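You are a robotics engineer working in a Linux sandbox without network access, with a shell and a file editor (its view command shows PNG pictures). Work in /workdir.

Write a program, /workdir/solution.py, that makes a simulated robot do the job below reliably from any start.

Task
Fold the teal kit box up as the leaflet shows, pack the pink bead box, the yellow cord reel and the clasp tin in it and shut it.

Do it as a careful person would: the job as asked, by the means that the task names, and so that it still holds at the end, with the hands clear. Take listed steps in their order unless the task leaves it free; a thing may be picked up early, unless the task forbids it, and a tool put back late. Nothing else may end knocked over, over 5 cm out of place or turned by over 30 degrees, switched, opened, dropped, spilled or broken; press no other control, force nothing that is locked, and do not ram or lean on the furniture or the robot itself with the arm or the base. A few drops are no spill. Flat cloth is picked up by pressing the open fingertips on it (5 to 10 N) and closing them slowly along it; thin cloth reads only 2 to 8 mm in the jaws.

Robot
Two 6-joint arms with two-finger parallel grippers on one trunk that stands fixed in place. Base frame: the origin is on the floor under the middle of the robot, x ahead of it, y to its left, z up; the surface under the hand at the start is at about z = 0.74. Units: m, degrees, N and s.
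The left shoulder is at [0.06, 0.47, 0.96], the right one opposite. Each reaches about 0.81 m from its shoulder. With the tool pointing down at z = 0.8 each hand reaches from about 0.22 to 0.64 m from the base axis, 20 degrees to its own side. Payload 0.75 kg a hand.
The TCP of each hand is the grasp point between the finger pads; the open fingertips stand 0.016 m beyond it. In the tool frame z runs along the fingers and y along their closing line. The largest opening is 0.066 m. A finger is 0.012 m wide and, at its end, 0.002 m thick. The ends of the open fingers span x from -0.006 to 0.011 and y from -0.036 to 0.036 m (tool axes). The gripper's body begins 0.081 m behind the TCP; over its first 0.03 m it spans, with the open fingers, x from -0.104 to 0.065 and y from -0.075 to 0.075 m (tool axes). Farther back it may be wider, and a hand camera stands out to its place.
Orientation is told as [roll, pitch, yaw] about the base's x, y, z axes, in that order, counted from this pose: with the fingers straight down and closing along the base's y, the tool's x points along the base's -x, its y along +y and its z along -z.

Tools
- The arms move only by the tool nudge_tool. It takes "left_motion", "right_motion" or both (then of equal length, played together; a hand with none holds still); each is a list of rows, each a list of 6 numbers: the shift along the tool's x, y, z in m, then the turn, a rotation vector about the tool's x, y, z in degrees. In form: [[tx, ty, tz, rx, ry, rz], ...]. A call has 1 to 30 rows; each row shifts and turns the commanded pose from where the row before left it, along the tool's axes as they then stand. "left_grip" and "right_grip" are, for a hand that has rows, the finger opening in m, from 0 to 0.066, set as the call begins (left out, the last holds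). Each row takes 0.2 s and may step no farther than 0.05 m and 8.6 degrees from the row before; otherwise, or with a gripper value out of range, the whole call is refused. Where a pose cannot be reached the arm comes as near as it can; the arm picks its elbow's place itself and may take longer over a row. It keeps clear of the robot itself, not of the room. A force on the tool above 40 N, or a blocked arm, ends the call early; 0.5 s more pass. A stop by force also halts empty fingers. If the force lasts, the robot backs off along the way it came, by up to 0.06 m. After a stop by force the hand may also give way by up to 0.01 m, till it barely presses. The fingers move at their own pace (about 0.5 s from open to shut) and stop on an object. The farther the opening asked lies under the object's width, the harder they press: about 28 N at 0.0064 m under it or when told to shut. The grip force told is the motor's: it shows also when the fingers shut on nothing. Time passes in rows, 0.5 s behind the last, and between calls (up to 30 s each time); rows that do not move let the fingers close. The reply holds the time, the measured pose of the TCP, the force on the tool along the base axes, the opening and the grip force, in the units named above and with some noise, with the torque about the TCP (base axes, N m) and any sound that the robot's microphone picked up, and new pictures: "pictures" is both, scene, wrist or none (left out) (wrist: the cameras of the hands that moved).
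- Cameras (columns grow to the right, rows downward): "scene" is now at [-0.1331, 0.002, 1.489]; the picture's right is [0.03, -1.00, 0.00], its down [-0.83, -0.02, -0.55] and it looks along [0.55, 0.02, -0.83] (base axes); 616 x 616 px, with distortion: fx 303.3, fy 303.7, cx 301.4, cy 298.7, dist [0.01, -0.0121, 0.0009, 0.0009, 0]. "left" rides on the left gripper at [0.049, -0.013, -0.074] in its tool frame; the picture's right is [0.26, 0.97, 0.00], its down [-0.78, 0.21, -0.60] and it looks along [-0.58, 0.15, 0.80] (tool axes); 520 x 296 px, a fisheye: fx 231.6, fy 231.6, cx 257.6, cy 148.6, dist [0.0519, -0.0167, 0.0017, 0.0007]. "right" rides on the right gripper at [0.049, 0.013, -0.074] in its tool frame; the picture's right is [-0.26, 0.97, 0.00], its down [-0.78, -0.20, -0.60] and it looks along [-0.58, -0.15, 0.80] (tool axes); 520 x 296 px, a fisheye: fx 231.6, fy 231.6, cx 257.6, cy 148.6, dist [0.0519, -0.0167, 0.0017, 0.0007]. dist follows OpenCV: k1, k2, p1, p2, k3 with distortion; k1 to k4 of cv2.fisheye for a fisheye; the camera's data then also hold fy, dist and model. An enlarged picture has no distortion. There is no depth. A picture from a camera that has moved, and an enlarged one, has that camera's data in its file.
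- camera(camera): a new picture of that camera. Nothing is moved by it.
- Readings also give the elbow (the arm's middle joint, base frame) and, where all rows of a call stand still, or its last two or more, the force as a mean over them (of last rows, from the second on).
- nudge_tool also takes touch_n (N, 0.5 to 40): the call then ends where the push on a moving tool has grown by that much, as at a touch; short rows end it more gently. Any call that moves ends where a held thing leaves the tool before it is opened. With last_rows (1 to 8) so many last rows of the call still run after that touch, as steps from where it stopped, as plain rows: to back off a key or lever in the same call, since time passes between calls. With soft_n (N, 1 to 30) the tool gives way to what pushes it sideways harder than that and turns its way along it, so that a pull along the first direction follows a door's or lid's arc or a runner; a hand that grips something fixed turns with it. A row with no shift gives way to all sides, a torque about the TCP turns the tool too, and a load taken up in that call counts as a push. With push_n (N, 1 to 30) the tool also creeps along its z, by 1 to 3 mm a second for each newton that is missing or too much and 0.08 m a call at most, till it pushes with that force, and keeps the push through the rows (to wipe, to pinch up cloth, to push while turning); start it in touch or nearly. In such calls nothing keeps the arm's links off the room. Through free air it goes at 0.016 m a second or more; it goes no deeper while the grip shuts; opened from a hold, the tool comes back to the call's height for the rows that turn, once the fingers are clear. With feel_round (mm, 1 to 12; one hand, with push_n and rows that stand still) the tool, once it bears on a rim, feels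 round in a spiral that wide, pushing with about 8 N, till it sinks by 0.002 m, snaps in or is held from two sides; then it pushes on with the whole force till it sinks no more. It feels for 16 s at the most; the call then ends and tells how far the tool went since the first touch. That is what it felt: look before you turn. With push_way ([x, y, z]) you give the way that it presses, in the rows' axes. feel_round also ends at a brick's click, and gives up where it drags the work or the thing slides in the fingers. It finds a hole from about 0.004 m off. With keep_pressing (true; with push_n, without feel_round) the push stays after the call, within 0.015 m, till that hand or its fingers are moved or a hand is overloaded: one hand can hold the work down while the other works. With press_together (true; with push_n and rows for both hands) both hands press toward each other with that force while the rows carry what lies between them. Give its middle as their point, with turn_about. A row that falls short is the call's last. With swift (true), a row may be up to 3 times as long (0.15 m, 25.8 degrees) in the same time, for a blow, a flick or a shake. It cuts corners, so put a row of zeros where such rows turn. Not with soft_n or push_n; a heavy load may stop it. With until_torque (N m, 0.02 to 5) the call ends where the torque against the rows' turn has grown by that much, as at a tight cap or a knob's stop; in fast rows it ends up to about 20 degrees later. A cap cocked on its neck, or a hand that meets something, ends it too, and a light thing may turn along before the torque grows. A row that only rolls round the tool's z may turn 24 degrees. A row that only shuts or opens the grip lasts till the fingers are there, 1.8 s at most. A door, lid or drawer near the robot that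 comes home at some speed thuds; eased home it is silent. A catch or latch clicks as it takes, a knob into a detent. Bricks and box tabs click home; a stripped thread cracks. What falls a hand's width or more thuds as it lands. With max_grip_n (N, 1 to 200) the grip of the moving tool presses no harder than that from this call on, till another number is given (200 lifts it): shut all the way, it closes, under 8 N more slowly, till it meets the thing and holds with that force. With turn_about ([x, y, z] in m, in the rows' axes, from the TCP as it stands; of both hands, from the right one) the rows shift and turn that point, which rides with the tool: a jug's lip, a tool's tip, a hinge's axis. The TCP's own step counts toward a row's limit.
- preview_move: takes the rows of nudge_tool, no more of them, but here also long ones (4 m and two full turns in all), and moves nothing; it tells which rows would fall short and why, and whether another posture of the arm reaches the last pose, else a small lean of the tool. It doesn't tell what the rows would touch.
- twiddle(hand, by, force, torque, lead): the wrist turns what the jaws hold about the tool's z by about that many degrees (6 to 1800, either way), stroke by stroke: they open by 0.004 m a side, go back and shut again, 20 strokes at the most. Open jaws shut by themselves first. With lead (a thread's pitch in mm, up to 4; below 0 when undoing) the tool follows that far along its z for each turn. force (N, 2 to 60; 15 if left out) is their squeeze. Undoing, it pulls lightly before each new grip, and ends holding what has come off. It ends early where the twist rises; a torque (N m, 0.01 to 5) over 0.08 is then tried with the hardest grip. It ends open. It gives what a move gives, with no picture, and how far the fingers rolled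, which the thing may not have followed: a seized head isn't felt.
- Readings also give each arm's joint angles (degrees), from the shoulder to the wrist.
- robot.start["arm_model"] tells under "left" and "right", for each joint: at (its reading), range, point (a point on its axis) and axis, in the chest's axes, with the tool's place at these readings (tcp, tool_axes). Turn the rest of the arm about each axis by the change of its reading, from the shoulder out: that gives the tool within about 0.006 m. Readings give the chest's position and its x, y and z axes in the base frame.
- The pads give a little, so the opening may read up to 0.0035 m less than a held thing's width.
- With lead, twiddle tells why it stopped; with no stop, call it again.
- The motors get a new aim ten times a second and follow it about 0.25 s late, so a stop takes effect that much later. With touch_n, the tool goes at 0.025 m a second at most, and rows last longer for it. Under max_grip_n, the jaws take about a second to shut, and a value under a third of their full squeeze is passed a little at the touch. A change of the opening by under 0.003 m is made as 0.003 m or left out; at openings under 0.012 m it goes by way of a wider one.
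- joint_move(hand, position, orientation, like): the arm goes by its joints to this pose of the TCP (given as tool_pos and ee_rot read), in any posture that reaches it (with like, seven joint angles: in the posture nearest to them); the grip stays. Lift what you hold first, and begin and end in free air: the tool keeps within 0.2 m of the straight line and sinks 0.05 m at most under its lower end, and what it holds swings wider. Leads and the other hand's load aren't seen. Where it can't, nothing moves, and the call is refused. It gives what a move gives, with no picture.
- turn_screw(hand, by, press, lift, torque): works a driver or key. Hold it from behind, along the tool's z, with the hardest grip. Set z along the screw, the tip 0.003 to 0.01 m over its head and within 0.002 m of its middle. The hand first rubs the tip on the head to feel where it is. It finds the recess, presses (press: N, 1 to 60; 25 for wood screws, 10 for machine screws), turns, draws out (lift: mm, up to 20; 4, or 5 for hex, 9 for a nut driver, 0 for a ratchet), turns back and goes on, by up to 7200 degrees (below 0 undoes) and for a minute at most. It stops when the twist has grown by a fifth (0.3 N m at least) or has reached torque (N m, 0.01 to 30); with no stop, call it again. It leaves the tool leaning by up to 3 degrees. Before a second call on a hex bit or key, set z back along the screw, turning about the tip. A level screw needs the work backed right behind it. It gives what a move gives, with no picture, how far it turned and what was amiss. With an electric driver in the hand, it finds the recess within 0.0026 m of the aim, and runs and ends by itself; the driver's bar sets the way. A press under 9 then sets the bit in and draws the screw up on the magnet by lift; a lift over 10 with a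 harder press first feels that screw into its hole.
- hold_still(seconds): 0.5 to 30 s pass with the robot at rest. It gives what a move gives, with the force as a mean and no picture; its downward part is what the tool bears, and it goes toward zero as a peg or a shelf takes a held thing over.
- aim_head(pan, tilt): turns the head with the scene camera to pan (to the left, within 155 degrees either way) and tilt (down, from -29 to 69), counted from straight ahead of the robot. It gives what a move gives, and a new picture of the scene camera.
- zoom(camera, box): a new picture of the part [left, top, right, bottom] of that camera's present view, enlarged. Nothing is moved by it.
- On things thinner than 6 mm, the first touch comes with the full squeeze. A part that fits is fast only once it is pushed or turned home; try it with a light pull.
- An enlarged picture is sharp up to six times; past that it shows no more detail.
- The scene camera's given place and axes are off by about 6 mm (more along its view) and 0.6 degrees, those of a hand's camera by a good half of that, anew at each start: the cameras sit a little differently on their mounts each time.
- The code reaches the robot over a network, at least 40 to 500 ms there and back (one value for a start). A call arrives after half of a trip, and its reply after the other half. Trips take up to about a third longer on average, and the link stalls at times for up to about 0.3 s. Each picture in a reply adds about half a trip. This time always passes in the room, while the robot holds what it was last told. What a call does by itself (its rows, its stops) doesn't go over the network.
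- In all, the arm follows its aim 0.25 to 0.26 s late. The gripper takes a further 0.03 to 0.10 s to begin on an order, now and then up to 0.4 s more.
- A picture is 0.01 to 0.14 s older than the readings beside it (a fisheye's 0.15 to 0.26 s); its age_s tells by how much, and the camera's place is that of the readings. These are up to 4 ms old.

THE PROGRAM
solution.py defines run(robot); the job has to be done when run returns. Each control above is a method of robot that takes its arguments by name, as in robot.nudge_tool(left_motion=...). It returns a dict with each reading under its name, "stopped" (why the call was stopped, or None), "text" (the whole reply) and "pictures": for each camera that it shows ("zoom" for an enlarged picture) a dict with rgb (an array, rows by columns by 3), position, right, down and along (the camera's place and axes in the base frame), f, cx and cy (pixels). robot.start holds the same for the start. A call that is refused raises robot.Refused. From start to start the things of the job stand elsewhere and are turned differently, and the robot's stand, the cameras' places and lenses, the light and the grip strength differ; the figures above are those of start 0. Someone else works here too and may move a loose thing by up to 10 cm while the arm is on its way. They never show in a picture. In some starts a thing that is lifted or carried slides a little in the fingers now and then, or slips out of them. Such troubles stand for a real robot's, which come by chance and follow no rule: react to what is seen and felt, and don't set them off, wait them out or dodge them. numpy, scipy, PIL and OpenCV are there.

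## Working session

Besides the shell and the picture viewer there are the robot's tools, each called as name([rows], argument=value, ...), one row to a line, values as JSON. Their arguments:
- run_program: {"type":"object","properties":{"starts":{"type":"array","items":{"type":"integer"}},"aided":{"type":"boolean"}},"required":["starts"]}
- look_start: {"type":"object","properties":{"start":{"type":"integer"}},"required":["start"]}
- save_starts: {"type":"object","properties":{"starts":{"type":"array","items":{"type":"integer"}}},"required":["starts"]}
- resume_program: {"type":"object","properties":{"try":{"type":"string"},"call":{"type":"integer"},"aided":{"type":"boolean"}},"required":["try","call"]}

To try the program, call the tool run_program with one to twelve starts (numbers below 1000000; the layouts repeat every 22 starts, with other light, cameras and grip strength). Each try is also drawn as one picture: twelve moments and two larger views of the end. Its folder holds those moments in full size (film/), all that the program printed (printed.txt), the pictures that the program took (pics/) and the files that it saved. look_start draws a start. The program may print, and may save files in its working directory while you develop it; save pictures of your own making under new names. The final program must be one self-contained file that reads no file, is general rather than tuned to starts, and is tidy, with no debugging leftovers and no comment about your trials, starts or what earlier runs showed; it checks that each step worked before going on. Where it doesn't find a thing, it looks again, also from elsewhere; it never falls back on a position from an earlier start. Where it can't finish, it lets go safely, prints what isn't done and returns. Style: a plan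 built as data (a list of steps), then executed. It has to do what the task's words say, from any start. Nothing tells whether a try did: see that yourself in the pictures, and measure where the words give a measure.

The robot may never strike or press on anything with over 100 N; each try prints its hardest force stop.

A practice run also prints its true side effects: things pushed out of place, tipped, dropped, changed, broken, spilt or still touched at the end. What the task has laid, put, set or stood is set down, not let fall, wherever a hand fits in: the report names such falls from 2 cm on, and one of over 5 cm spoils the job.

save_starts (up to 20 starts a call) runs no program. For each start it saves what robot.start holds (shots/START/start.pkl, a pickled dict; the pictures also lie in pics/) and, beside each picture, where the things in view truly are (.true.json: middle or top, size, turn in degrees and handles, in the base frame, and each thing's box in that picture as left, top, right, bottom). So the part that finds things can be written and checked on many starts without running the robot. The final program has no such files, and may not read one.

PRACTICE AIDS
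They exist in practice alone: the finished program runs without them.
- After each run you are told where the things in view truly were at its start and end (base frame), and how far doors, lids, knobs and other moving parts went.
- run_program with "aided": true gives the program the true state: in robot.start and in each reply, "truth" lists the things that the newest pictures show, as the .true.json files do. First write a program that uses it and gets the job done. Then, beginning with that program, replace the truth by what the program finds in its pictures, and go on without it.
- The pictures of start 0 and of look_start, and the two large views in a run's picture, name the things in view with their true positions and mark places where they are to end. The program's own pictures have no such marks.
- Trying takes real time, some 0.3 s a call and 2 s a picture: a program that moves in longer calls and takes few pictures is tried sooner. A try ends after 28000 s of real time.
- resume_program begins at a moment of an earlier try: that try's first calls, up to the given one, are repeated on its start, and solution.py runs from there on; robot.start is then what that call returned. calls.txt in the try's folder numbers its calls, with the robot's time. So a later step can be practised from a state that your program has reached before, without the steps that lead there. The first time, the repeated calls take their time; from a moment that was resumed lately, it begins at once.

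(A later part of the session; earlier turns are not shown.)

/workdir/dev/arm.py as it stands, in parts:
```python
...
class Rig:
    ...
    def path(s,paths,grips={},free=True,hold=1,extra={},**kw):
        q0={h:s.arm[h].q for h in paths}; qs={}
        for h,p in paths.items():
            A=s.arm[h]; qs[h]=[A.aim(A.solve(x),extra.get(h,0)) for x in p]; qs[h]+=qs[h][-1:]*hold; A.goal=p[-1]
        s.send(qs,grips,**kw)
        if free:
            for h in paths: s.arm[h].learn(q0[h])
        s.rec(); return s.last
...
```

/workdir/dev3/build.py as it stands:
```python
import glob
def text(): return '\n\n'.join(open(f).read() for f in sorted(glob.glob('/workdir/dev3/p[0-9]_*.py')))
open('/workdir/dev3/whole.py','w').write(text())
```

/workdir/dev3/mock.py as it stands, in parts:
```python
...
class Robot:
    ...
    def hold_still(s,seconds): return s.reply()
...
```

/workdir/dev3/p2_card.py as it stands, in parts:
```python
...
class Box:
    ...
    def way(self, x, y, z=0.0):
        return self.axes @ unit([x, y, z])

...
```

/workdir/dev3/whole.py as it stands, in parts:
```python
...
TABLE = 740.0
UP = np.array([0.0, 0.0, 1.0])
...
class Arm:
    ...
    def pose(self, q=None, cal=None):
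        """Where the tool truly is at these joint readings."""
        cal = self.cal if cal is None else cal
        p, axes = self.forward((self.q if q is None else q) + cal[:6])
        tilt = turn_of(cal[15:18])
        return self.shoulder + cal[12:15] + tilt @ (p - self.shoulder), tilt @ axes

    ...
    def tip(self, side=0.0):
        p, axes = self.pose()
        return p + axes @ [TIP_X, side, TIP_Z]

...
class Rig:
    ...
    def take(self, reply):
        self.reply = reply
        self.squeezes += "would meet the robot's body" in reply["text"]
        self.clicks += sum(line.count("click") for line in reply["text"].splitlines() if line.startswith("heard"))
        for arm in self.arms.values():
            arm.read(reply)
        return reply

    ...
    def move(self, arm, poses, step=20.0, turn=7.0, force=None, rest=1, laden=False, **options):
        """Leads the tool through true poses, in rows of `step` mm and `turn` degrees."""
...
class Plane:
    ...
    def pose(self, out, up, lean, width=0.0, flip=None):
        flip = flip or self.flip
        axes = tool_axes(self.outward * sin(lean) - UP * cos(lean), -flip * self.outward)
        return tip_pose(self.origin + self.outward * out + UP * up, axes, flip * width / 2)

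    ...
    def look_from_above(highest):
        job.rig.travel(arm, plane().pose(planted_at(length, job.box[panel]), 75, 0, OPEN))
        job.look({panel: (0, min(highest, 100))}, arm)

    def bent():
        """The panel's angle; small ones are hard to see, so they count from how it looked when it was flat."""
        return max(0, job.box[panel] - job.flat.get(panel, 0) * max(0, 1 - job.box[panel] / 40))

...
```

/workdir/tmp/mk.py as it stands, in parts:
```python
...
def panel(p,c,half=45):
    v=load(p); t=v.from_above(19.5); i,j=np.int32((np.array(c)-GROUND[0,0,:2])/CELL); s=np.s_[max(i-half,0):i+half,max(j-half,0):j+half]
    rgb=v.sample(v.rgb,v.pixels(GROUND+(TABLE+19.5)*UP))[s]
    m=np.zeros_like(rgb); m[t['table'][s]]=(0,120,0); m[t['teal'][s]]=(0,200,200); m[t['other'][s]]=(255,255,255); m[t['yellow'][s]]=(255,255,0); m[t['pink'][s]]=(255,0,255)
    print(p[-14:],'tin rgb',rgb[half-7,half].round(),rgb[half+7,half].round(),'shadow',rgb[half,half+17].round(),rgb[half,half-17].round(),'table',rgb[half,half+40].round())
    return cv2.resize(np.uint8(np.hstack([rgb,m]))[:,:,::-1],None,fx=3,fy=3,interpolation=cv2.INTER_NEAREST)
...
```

```bash
cd /workdir && sed -n '/=== 1 /,/=== 2 /p' runs/098_start60/log.txt | cut -c1-150; cat > tmp/e.py <<'E'
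import sys; sys.path.insert(0,'dev'); from sub import sub
sub('p6','''    tilts = itertools.cycle((-3, -3.6, -2.4, -4.3, -1.7, -5))
''','''    too_steep, slight_tilts = -90, itertools.cycle(SLIGHT_TILTS)
    flat_tilts = (tilt for tilt in itertools.cycle(FLAT_TILTS) if tilt > too_steep)
''')
sub('p6','''        angle = bent()
''','''        angle, before = bent(), job.box.middle
        tilt = next(flat_tilts) if angle < 2.5 else next(slight_tilts) if angle < 5.5 else 0
''')
sub('p6','''next(tilts) if angle < 5.5 else 0, lean, peak, homing)
        look_from_above(angle + 55)
''','''tilt, lean, peak, homing)
        look_from_above(angle + 55)
        if (before - job.box.middle) @ job.box.way(*outward) > 5:
            too_steep = min(tilt, -2.5)  # the outer finger bore the push, so the card slid under the inner one
''')
sub('p6','''(49, 38, 70), (31, 0, 70)))
''','''(49, 38, 70), (31, 0, 70)))
# The hand's tilts, taken in turn, at which the outer fingertip catches the edge of a flat or a slightly raised panel.
FLAT_TILTS = -3, -3.6, -2.4, -4.3, -1.7, -2.7, -5, -1
SLIGHT_TILTS = 0, -1.5, -3
''')
sub('p5','''    def let_go(self):
        """Sets down what is carried, opens both hands and takes them out of the work."""
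        if self.laden:
            arm, self.laden = self.laden, None
            place, axes = arm.pose(arm.goal)
            with contextlib.suppress(Trouble):
                self.rig.move(arm, [(place + (TABLE + 4 - arm.tip()[2]) * UP, axes)], step=8, touch_n=12)
''','''    def put_back(self, arm, way):
        """Takes a thing that is still held back along the way it came, and sets it down."""
        self.rig.wait(1)
        if arm.opening < 30:
            return
        reached = int(np.argmin([np.linalg.norm(place - arm.pose()[0]) for place, _ in way]))
        with contextlib.suppress(Trouble):
            self.rig.move(arm, way[reached::-1], step=15, turn=5, laden=True)
        place, axes = arm.pose(arm.goal)
        with contextlib.suppress(Trouble):
            self.rig.move(arm, [(place + (TABLE + 4 - arm.tip()[2]) * UP, axes)], step=8, touch_n=12, laden=True)

    def let_go(self):
        """Sets down what is carried, opens both hands and takes them out of the work."""
        if self.laden:
            self.put_back(*self.laden)
            self.laden = None
''')
sub('p7','    job.laden = arm\n','    job.laden = arm, way\n')
sub('p1','''    @staticmethod
    def forget(arm):''','''    def wait(self, seconds):
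        self.take(self.robot.hold_still(seconds=seconds))

    @staticmethod
    def forget(arm):''')
sub('p6','job.rig.take(job.rig.robot.hold_still(seconds=3))','job.rig.wait(3)')
E
python3 tmp/e.py; python3 dev3/build.py; cat dev3/p2_card.py
```

```text
=== 1 clear the work area #72 t=87 real=77
   items #73 box [554. 526.] err [3. 2.] z10 2deg reel [632. 422.] err [0. 1.] z10 tin [ 384. -334.] err [2. 2.] z9
   way right [100   0] [ 400. -460.] 100
   items #77 tin [ 382. -334.] err [0. 2.] z9
## trouble (clear the work area): the clasp tin is not in the fingers
   find #88 [453.  175.2 -15. ] err [ 1.2 -0.5 -0.1]
   items #89 box [554. 526.] err [3. 2.] z10 2deg reel [632. 422.] err [0. 1.] z10 tin [ 440. -280.] err [1. 0.] z9
   way right [120   0] [ 508. -364.] 120
   items #93 tin [ 440. -280.] err [1. 0.] z9
   items #104 tin [ 510. -364.] err [2. 1.] z9
## done: clear the work area
=== 2 loosen the inner wall #105 t=139 real=118
THICK = 3.0
HALF, SIDE, WALL, TOP, INNER, LID, WING, FLAP = 86.6, 53.2, 52.9, 6.8, 57.7, 163.2, 44.4, 45.0


def both_halves(half):
    return half + [(-x, y) for x, y in half[::-1]]


# name: parent, a point of its crease, the way from there to its free edge, its outline in the flat blank.
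# The box's X runs across it, away from the robot, and its Y toward the front wall.
PANELS = {
    "floor": (None, (0, 0), (0, 1), both_halves([(86.6, -86.6), (86.6, 86.6)])),
    "front wall": ("floor", (0, 86.6), (0, 1), both_halves([(87.3, 86.6), (87.3, 139.5)])),
    "wall top": ("front wall", (0, 139.5), (0, 1), both_halves([(84, 139.5), (84, 146.3)])),
    "inner wall": ("wall top", (0, 146.3), (0, 1),
                   both_halves([(84, 146.3), (81, 197.2), (63, 197.2), (61.5, 200.4), (32.5, 200.4), (31, 197.2)])),
    "back wall": ("floor", (0, -86.6), (0, -1), both_halves([(87.3, -86.6), (87.3, -139.8)])),
    "lid": ("back wall", (0, -139.8), (0, -1), both_halves([(82, -139.8), (82, -303)])),
    "flap": ("lid", (0, -303), (0, -1), both_halves([(77.5, -303), (65, -348)])),
}
ENDS = {1: "far", -1: "near"}
for way, end in ENDS.items():
    for part, (parent, crease, outward, outline) in {
        "side": ("floor", (86.6, 0), (1, 0), [(86.6, -83.2), (139.8, -83.2), (139.8, 83.2), (86.6, 83.2)]),
        "front ear": (end + " side", (113, 83.2), (0, 1),
                      [(89.5, 83.2), (89.5, 142.7), (126.5, 142.7), (137.6, 123.5), (137.6, 83.2)]),
        "back ear": (end + " side", (113, -83.2), (0, -1),
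                     [(89.5, -83.2), (89.5, -142.7), (126.5, -142.7), (137.6, -123.5), (137.6, -83.2)]),
        "wing": ("lid", (82, -236), (1, 0), [(82, -145.6), (89.5, -147.2), (96.5, -151.3), (108, -163.5),
                                             (116.5, -176.5), (126.4, -194), (126.4, -278), (82, -296.4)]),
    }.items():
        PANELS[f"{end} {part}"] = (parent, (way * crease[0], crease[1]), (way * outward[0], outward[1]),
                                    [(way * x, y) for x, y in outline])
NAMES = list(PANELS)
SLOTS = [[(way * 29.5, 78), (way * 66, 78), (way * 66, 82.6), (way * 29.5, 82.6)] for way in ENDS]


def carried(panel):
    """The numbers of a panel and of all that turn with it."""
    return [NAMES.index(panel)] + [index for name in NAMES if PANELS[name][0] == panel for index in carried(name)]


class Blank:
    """The die-cut shape: which panel lies at a point of the flat blank, and points along its cut edges and creases."""
    CORNER, CELL = np.array([-150.0, -360.0]), 0.25

    def __init__(self):
        self.chart = np.full((2300, 1200), -1, np.int16)
        outlines = [(index, index, np.array(panel[3])) for index, panel in enumerate(PANELS.values())]
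        outlines += [(0, -1, np.array(slot)) for slot in SLOTS]
        for _, label, outline in outlines:
            cv2.fillPoly(self.chart, [np.int32((outline - self.CORNER) / self.CELL)], label)
        rows = []
        for index, _, outline in outlines:
            for a, b in zip(outline, np.roll(outline, -1, 0)):
                along, count = unit(b - a), int(np.linalg.norm(b - a) / 3.5)
                across = 0.6 * np.array([along[1], -along[0]])
                for point in a + np.outer((np.arange(count) + 0.5) / max(count, 1), b - a):
                    beside = sorted(self.panel_at(np.array([point + across, point - across])))
                    if beside[0] < beside[1] == index:
                        cut = beside[0] < 0
                        rows += [[index, cut, *point, z, *along, 0] for z in (0, THICK)[:1 + cut]]
        rows = np.array(rows)
        self.owner, self.cut, self.points, self.along = rows[:, 0].astype(int), rows[:, 1] > 0, rows[:, 2:5], rows[:, 5:]

    def panel_at(self, points):
        cell = np.clip((points[:, :2] - self.CORNER) / self.CELL, 0, [1199, 2299]).astype(int)
        return self.chart[cell[:, 1], cell[:, 0]]


class Box:
    """The box as it stands: x, y and turn of its floor, then the angle of every crease."""
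    blank = Blank()

    def __init__(self, state):
        self.state = np.array(state, float)
        self.middle, self.turn = np.r_[self.state[:2], TABLE], self.state[2]
        self.axes = rz(self.turn) * [np.copysign(1, cos(self.turn)), 1, 1]
        turns, shifts = [self.axes], [self.middle]
        for name in NAMES[1:]:
            parent, crease, outward, _ = PANELS[name]
            index, pivot = NAMES.index(parent), np.array([*crease, THICK / 2])
            fold = rx(outward[1] * self[name]) if outward[1] else ry(-outward[0] * self[name])
            shifts.append(shifts[index] + turns[index] @ (pivot - fold @ pivot))
            turns.append(turns[index] @ fold)
        self.turns, self.shifts = np.array(turns), np.array(shifts)

    def __getitem__(self, name):
        return self.state[2 + NAMES.index(name)]

    def folded(self, angles):
        state = self.state.copy()
        for name, angle in angles.items():
            state[2 + NAMES.index(name)] = angle
        return Box(state)

    def placed(self, x, y, turn):
        return Box(np.r_[x, y, turn, self.state[3:]])

    def at(self, x, y, z):
        return self.middle + self.axes @ [x, y, z]

    def way(self, x, y, z=0.0):
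        return self.axes @ unit([x, y, z])

    def local(self, points):
        return (points - self.middle) @ self.axes

    def carry(self, owner, points):
        """Where points of the flat blank now are."""
        return np.einsum("nij,nj->ni", self.turns[owner], points) + self.shifts[owner]

    def outlines(self):
        return [np.insert(np.array(panel[3]), 2, THICK / 2, 1) @ turn.T + shift
                for panel, turn, shift in zip(PANELS.values(), self.turns, self.shifts)]

    def cast(self, eye, rays):
        """For each ray: how far it goes to the card, and whether it meets a teal face there."""
        reach, teal = np.full(len(rays), np.inf), np.zeros(len(rays), bool)
        for index, (turn, shift) in enumerate(zip(self.turns, self.shifts)):
            origin, way = (eye - shift) @ turn, rays @ turn
            rate = np.where(abs(way[:, 2]) < 1e-3, 1e-3, way[:, 2])
            depths = np.sort([-origin[2] / rate, (THICK - origin[2]) / rate], 0)
            entry, leave = (self.blank.panel_at(origin + way * depth[:, None]) for depth in depths)
            depth = np.where(entry == index, depths[0], depths.mean(0))
            hit = ((entry == index) | (leave == index)) & (depth > 0) & (depth < reach)
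            reach[hit], teal[hit] = depth[hit], entry[hit] >= 0
        return reach, teal

    def borders(self, view, pose, panels=None):
        """The points of edges where a view should show teal end, and the way out of the teal in its pixels."""
        blank = self.blank
        chosen = np.arange(len(blank.owner)) if panels is None else np.flatnonzero(np.isin(blank.owner, panels))
        points = self.carry(blank.owner[chosen], blank.points[chosen])
        shown = view.holds(view.pixels(points, pose))
        chosen, points = chosen[shown], points[shown]
        rays = points - pose[0]
        depth = np.linalg.norm(rays, axis=1)
        across = np.cross(rays, self.carry(blank.owner[chosen], blank.points[chosen] + blank.along[chosen]) - points)
        steep = np.linalg.norm(across, axis=1) / depth
        across *= (1.1 / view.focal[0] / np.maximum(steep, 1e-3))[:, None]
        reach, teal = (a.reshape(2, -1) for a in self.cast(pose[0], np.r_[rays + across, rays - across] / np.r_[depth, depth][:, None]))
        good = (teal[0] != teal[1]) & (reach.min(0) > depth - 8) & (steep > 0.3)
        out = view.pixels(points + across * np.where(teal[0], -1, 1)[:, None], pose) - view.pixels(points, pose)
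        along = view.pixels(self.carry(blank.owner[chosen], blank.points[chosen] + blank.along[chosen]), pose)
        normal = (along - view.pixels(points, pose)) @ [[0, 1], [-1, 0]]
        normal *= (np.sign((normal * out).sum(1)) / np.maximum(np.linalg.norm(normal, axis=1), 1e-6))[:, None]
        return chosen[good], normal[good]

    def pixels(self, view, pose, chosen):
        return view.pixels(self.carry(self.blank.owner[chosen], self.blank.points[chosen]), pose)
```

```bash
cd /workdir; wc -l dev3/*.py; cat dev3/build.py; cat solution.py; sed -n 1,330p dev3/whole.py
```

```text
     3 dev3/build.py
   130 dev3/dbg.py
   101 dev3/mock.py
   294 dev3/p1_core.py
   151 dev3/p2_card.py
   191 dev3/p3_sight.py
   109 dev3/p4_eyes.py
   247 dev3/p5_job.py
   520 dev3/p6_fold.py
   216 dev3/p7_pack.py
    43 dev3/p8_plan.py
  1785 dev3/whole.py
  3790 total
import glob
def text(): return '\n\n'.join(open(f).read() for f in sorted(glob.glob('/workdir/dev3/p[0-9]_*.py')))
open('/workdir/dev3/whole.py','w').write(text())
import sys; sys.path.insert(0,'/workdir/dev3')
import dbg
def run(robot): dbg.main(robot)
import contextlib
import functools
import itertools

import cv2
import numpy as np
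from scipy import ndimage
from scipy.optimize import least_squares
from scipy.signal import fftconvolve
from scipy.spatial.transform import Rotation

TABLE = 740.0
UP = np.array([0.0, 0.0, 1.0])
DOWN_POSE = np.diag([-1.0, 1.0, -1.0])
FLANGE = np.array([[0.0, 0.0, 1.0], [0.0, 1.0, 0.0], [-1.0, 0.0, 0.0]])
UPPER_ARM, FOREARM, HAND = np.array([60.0, 0.0, 300.0]), 300.0, 200.0
JOINT_LOW = np.array([-170.0, -100.0, 6.0, -170.0, 8.0, -170.0])
JOINT_HIGH = np.array([170.0, 68.0, 175.0, 170.0, 123.0, 170.0])
STIFFNESS = np.array([2.6, 4.3, 4.2, 0.57, 1.4, 0.3])
SAG = np.array([0.0, 3.3, 1.5, 4.0, 2.7, 0.0])
SLACK = np.array([0.0, 0.2, 0.05, 0.0, 0.0, 0.0])
FRICTION = np.array([0.17, 0.22, 0.2, 0.12, 0.2, 0.12])
FRICTION_GAIN = np.array([0.0, 0.53, 0.4, 0.0, 0.0, 0.0])
TIP_X, TIP_Z, OPEN = 4.0, 16.0, 66.0


class Trouble(Exception):
    """A step cannot go on as planned."""


def sin(deg):
    return np.sin(np.radians(deg))


def cos(deg):
    return np.cos(np.radians(deg))


def atan(y, x):
    return np.degrees(np.arctan2(y, x))


def unit(v):
    v = np.asarray(v, float)
    return v / np.linalg.norm(v)


def rx(deg):
    c, s = cos(deg), sin(deg)
    return np.array([[1, 0, 0], [0, c, -s], [0, s, c]])


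def ry(deg):
    c, s = cos(deg), sin(deg)
    return np.array([[c, 0, s], [0, 1, 0], [-s, 0, c]])


def rz(deg):
    c, s = cos(deg), sin(deg)
    return np.array([[c, -s, 0], [s, c, 0], [0, 0, 1]])


def turn_of(vector):
    return Rotation.from_rotvec(vector, degrees=True).as_matrix()


def vector_of(matrix):
    return Rotation.from_matrix(matrix).as_rotvec(degrees=True)


def tool_axes(along, closing):
    z = unit(along)
    y = unit(closing - z * (closing @ z))
    return np.column_stack([np.cross(y, z), y, z])


def tip_pose(point, axes, side=0.0):
    """The tool's pose that puts a fingertip, `side` mm along the closing line, at `point`."""
    return point - axes @ [TIP_X, side, TIP_Z], axes


def between(a, b, shift, turn):
    """Poses from a (left out) to b in steps of at most `shift` mm and `turn` degrees."""
    swing = vector_of(a[1].T @ b[1])
    n = int(max(np.linalg.norm(b[0] - a[0]) / shift, np.linalg.norm(swing) / turn)) + 1
    return [(a[0] + (b[0] - a[0]) * k / n, a[1] @ turn_of(swing * k / n)) for k in range(1, n + 1)]


def rows_along(poses):
    return [np.r_[a[1].T @ (b[0] - a[0]) / 1000, vector_of(a[1].T @ b[1])].tolist() for a, b in zip(poses, poses[1:])]


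class Arm:
    """Kinematics of one arm, its calibration, and how its soft joints trail their command."""

    def __init__(self, name):
        self.name = name
        self.sign = 1.0 if name == "right" else -1.0
        self.shoulder = np.array([60.0, -470.0 * self.sign, 960.0])
        self.cal = np.zeros(24)  # errors of the joints' zeros, the camera's pose and the arm's pose; the joints' play
        self.way = np.zeros(6)
        self.bias = np.zeros(6)
        self.pressing = None

    def chain(self, q):
        upper = rz(self.sign * q[0]) @ ry(q[1])
        fore = upper @ ry(q[2] - 90)
        rolled = fore @ rx(self.sign * q[3])
        hand = rolled @ ry(q[4]) @ rx(self.sign * q[5])
        elbow = self.shoulder + upper @ UPPER_ARM
        wrist = elbow + fore[:, 0] * FOREARM
        axes = [self.sign * UP, upper[:, 1], upper[:, 1], self.sign * fore[:, 0], rolled[:, 1], self.sign * hand[:, 0]]
        points = [self.shoulder, self.shoulder, elbow, wrist, wrist, wrist]
        return (wrist + hand[:, 0] * HAND, hand @ FLANGE), np.array(axes), np.array(points)

    def forward(self, q):
        return self.chain(q)[0]

    def inverse(self, pose):
        d = pose[0] - HAND * pose[1][:, 2] - self.shoulder
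        span, upper = np.linalg.norm(d), np.linalg.norm(UPPER_ARM)
        if span >= upper + FOREARM:
            raise Trouble(f"a pose is out of the {self.name} arm's reach")
        heading, slope = atan(d[1], d[0]), atan(d[2], np.hypot(d[0], d[1]))
        rise = slope + np.degrees(np.arccos((upper**2 + span**2 - FOREARM**2) / (2 * upper * span)))
        fall = np.degrees(np.arccos((FOREARM**2 + span**2 - upper**2) / (2 * FOREARM * span))) - slope
        lean = atan(UPPER_ARM[2], UPPER_ARM[0]) - rise
        m = (rz(heading) @ ry(fall)).T @ pose[1] @ FLANGE.T
        bend = np.degrees(np.arccos(np.clip(m[0, 0], -1, 1)))
        return np.array([self.sign * heading, lean, fall - lean + 90, self.sign * atan(m[1, 0], -m[2, 0]),
                         bend, self.sign * atan(m[0, 1], m[0, 2])])

    def read(self, reply):
        self.told = (1000 * np.array(reply[self.name + "_tool_pos"]),
                     Rotation.from_euler("xyz", reply[self.name + "_ee_rot"], degrees=True).as_matrix() @ DOWN_POSE)
        self.q = np.delete(reply[self.name + "_joint angles"], 2)
        self.force = np.array(reply[self.name + "_wrist_force"])
        self.opening = 1000 * reply[self.name + "_opening"]
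        try:
            finer = self.inverse(self.told)
        except Trouble:
            return
        if abs(finer - self.q).max() < 2:
            self.q = finer

    def pose(self, q=None, cal=None):
        """Where the tool truly is at these joint readings."""
        cal = self.cal if cal is None else cal
        p, axes = self.forward((self.q if q is None else q) + cal[:6])
        tilt = turn_of(cal[15:18])
        return self.shoulder + cal[12:15] + tilt @ (p - self.shoulder), tilt @ axes

    def solve(self, pose):
        """The joint readings at which the tool truly has this pose."""
        tilt = turn_of(self.cal[15:18])
        p = self.shoulder + (pose[0] - self.shoulder - self.cal[12:15]) @ tilt
        q = self.inverse((p, tilt.T @ pose[1])) - self.cal[:6]
        if (q < JOINT_LOW).any() or (q > JOINT_HIGH).any():
            raise Trouble(f"a pose lies beyond the {self.name} arm's joint limits")
        return q

    def tip(self, side=0.0):
        p, axes = self.pose()
        return p + axes @ [TIP_X, side, TIP_Z]

    def torques(self, q, force, offset=(0.0, 0.0, 0.0)):
        """Joint torques (N m) with which a point of the tool exerts a force."""
        (p, tool), axes, points = self.chain(q)
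        return np.cross(axes, p + tool @ offset - points) @ force / 1000

    def aim(self, q, force=None):
        """The command that brings the joints to q, the fingertips pressing with `force`."""
        step = q - self.goal
        moved = abs(step) > 0.05
        self.way = np.where(moved, np.sign(step), self.way)
        self.goal = np.where(moved, q, self.goal)
        load = SAG * self.torques(q, UP, (0.0, 0.0, -0.7 * HAND))
        if force is not None:
            load += self.torques(q, force, (TIP_X, 0, TIP_Z)) / STIFFNESS
        return q + SLACK + load + self.way * (FRICTION + FRICTION_GAIN * abs(load)) + self.bias


class Rig:
    """Both arms, moved through true poses (mm, base frame)."""

    def __init__(self, robot):
        self.robot = robot
        self.arms = {name: Arm(name) for name in ("left", "right")}
        self.squeezes = self.clicks = 0
        self.take(robot.start)
        for arm in self.arms.values():
            self.forget(arm)

    def take(self, reply):
        self.reply = reply
        self.squeezes += "would meet the robot's body" in reply["text"]
        self.clicks += sum(line.count("click") for line in reply["text"].splitlines() if line.startswith("heard"))
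        for arm in self.arms.values():
            arm.read(reply)
        return reply

    def wait(self, seconds):
        self.take(self.robot.hold_still(seconds=seconds))

    @staticmethod
    def forget(arm):
        arm.goal, arm.way, arm.bias = arm.q.copy(), np.zeros(6), np.zeros(6)
        arm.command = arm.forward(arm.aim(arm.q, -arm.force[2] * UP))

    def travel(self, arm, pose):
        """A free move by the joints, after which the commanded pose is known exactly."""
        arm.goal, arm.bias, arm.pressing = arm.q.copy(), np.zeros(6), None
        q = arm.aim(arm.solve(pose))
        p, axes = arm.forward(q)
        angles = Rotation.from_matrix(axes @ DOWN_POSE).as_euler("xyz", degrees=True)
        try:
            self.take(self.robot.joint_move(hand=arm.name, position=(p / 1000).tolist(), orientation=angles.tolist(),
                                            like=np.insert(q, 2, 0.0).tolist()))
        except self.robot.Refused as refusal:
            self.forget(arm)
            raise Trouble(str(refusal)) from refusal
        arm.command = p, axes
        if self.reply["stopped"]:
            self.forget(arm)
            raise Trouble(self.reply["stopped"])

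    def send(self, arm, commands, grip=None, **options):
        """Plays commanded joint angles as rows; returns why it was stopped, if it was."""
        poses = [arm.command]
        for q in commands:
            poses += between(poses[-1], arm.forward(q), 48, 8.4)
        rows = rows_along(poses)
        if grip is not None:
            options[arm.name + "_grip"] = float(np.clip(grip, 0, OPEN)) / 1000
        for first in range(0, len(rows), 30):
            self.take(self.robot.nudge_tool(**{arm.name + "_motion": rows[first:first + 30]}, **options))
            if self.reply["stopped"]:
                self.forget(arm)
                return self.reply["stopped"]
            if "out of reach" in self.reply["text"]:
                self.forget(arm)
                return "the arm fell short of a pose"
        arm.command = poses[-1]

    def move(self, arm, poses, step=20.0, turn=7.0, force=None, rest=1, laden=False, **options):
        """Leads the tool through true poses, in rows of `step` mm and `turn` degrees."""
        path = [arm.pose(arm.goal)]
        for pose in poses:
            path += between(path[-1], pose, step, turn)
        joints = [arm.solve(pose) for pose in path[1:]]
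        arm.pressing = None if force is None else (joints[-1], force)
        for _ in range(3):
            commands = [arm.aim(q, force) for q in joints]
            stop = self.send(arm, commands + commands[-1:] * rest, **options)
            if not stop:
                return
            if laden or "left the tool" not in stop:
                break
            for other in self.arms.values():
                if other is not arm and other.pressing:
                    self.forget(other)
                    self.send(other, [other.aim(*other.pressing)] * 2)
            joints = joints[int(np.argmin([np.linalg.norm(q - arm.q) for q in joints])):]
            if force is None and arm.opening > 50:
                self.travel(arm, arm.pose(joints[0]))
        raise Trouble(stop)

    def slide(self, paths, push):
        """Leads both tools along their paths together, each pressing down on what it drags."""
        commands, ends = {}, {arm: arm.tip() + path[-1][0] - path[0][0] for arm, path in paths.items()}
        for arm, path in paths.items():
            force = push * (0.3 * unit(path[-1][0] - path[0][0]) - UP)
            commands[arm] = [arm.forward(arm.aim(arm.solve(pose), force)) for pose in path[1:] + path[-1:] * 2]
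        for _ in range(3):
            rows = {arm.name + "_motion": rows_along([arm.command] + poses) for arm, poses in commands.items()}
            if self.take(self.robot.nudge_tool(**rows))["stopped"]:
                raise Trouble(self.reply["stopped"])
            for arm in paths:
                arm.command = place, axes = commands[arm][-1]
                behind = np.clip(ends[arm] - arm.tip(), -10, 10) * [1, 1, 0]
                commands[arm] = [(place + part * behind, axes) for part in (0.5, 1, 1)]

    def settle(self, arm, pose, **options):
        """Goes to a pose and trims away what the joints' friction and give leave."""
        self.move(arm, [pose], **options)
        target = arm.solve(pose)
        for _ in range(2):
            now = arm.pose()
            if np.linalg.norm((now[0] - pose[0]) * [1, 1, 0.6]) < 1.2 and np.linalg.norm(vector_of(now[1].T @ pose[1])) < 0.6:
                break
            error = target - arm.q
            arm.bias += error * np.where(error * arm.way > 0, 0.9, 0.3)
            arm.goal = arm.q.copy()
            self.send(arm, [arm.aim(target, options.get("force"))] * 2)


THICK = 3.0
HALF, SIDE, WALL, TOP, INNER, LID, WING, FLAP = 86.6, 53.2, 52.9, 6.8, 57.7, 163.2, 44.4, 45.0


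def both_halves(half):
    return half + [(-x, y) for x, y in half[::-1]]


# name: parent, a point of its crease, the way from there to its free edge, its outline in the flat blank.
# The box's X runs across it, away from the robot, and its Y toward the front wall.
PANELS = {
    "floor": (None, (0, 0), (0, 1), both_halves([(86.6, -86.6), (86.6, 86.6)])),
    "front wall": ("floor", (0, 86.6), (0, 1), both_halves([(87.3, 86.6), (87.3, 139.5)])),
    "wall top": ("front wall", (0, 139.5), (0, 1), both_halves([(84, 139.5), (84, 146.3)])),
    "inner wall": ("wall top", (0, 146.3), (0, 1),
                   both_halves([(84, 146.3), (81, 197.2), (63, 197.2), (61.5, 200.4), (32.5, 200.4), (31, 197.2)])),
    "back wall": ("floor", (0, -86.6), (0, -1), both_halves([(87.3, -86.6), (87.3, -139.8)])),
    "lid": ("back wall", (0, -139.8), (0, -1), both_halves([(82, -139.8), (82, -303)])),
    "flap": ("lid", (0, -303), (0, -1), both_halves([(77.5, -303), (65, -348)])),
}
ENDS = {1: "far", -1: "near"}
for way, end in ENDS.items():
    for part, (parent, crease, outward, outline) in {
        "side": ("floor", (86.6, 0), (1, 0), [(86.6, -83.2), (139.8, -83.2), (139.8, 83.2), (86.6, 83.2)]),
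        "front ear": (end + " side", (113, 83.2), (0, 1),
                      [(89.5, 83.2), (89.5, 142.7), (126.5, 142.7), (137.6, 123.5), (137.6, 83.2)]),
        "back ear": (end + " side", (113, -83.2), (0, -1),
                     [(89.5, -83.2), (89.5, -142.7), (126.5, -142.7), (137.6, -123.5), (137.6, -83.2)]),
        "wing": ("lid", (82, -236), (1, 0), [(82, -145.6), (89.5, -147.2), (96.5, -151.3), (108, -163.5),
                                             (116.5, -176.5), (126.4, -194), (126.4, -278), (82, -296.4)]),
    }.items():
        PANELS[f"{end} {part}"] = (parent, (way * crease[0], crease[1]), (way * outward[0], outward[1]),
                                    [(way * x, y) for x, y in outline])
NAMES = list(PANELS)
```

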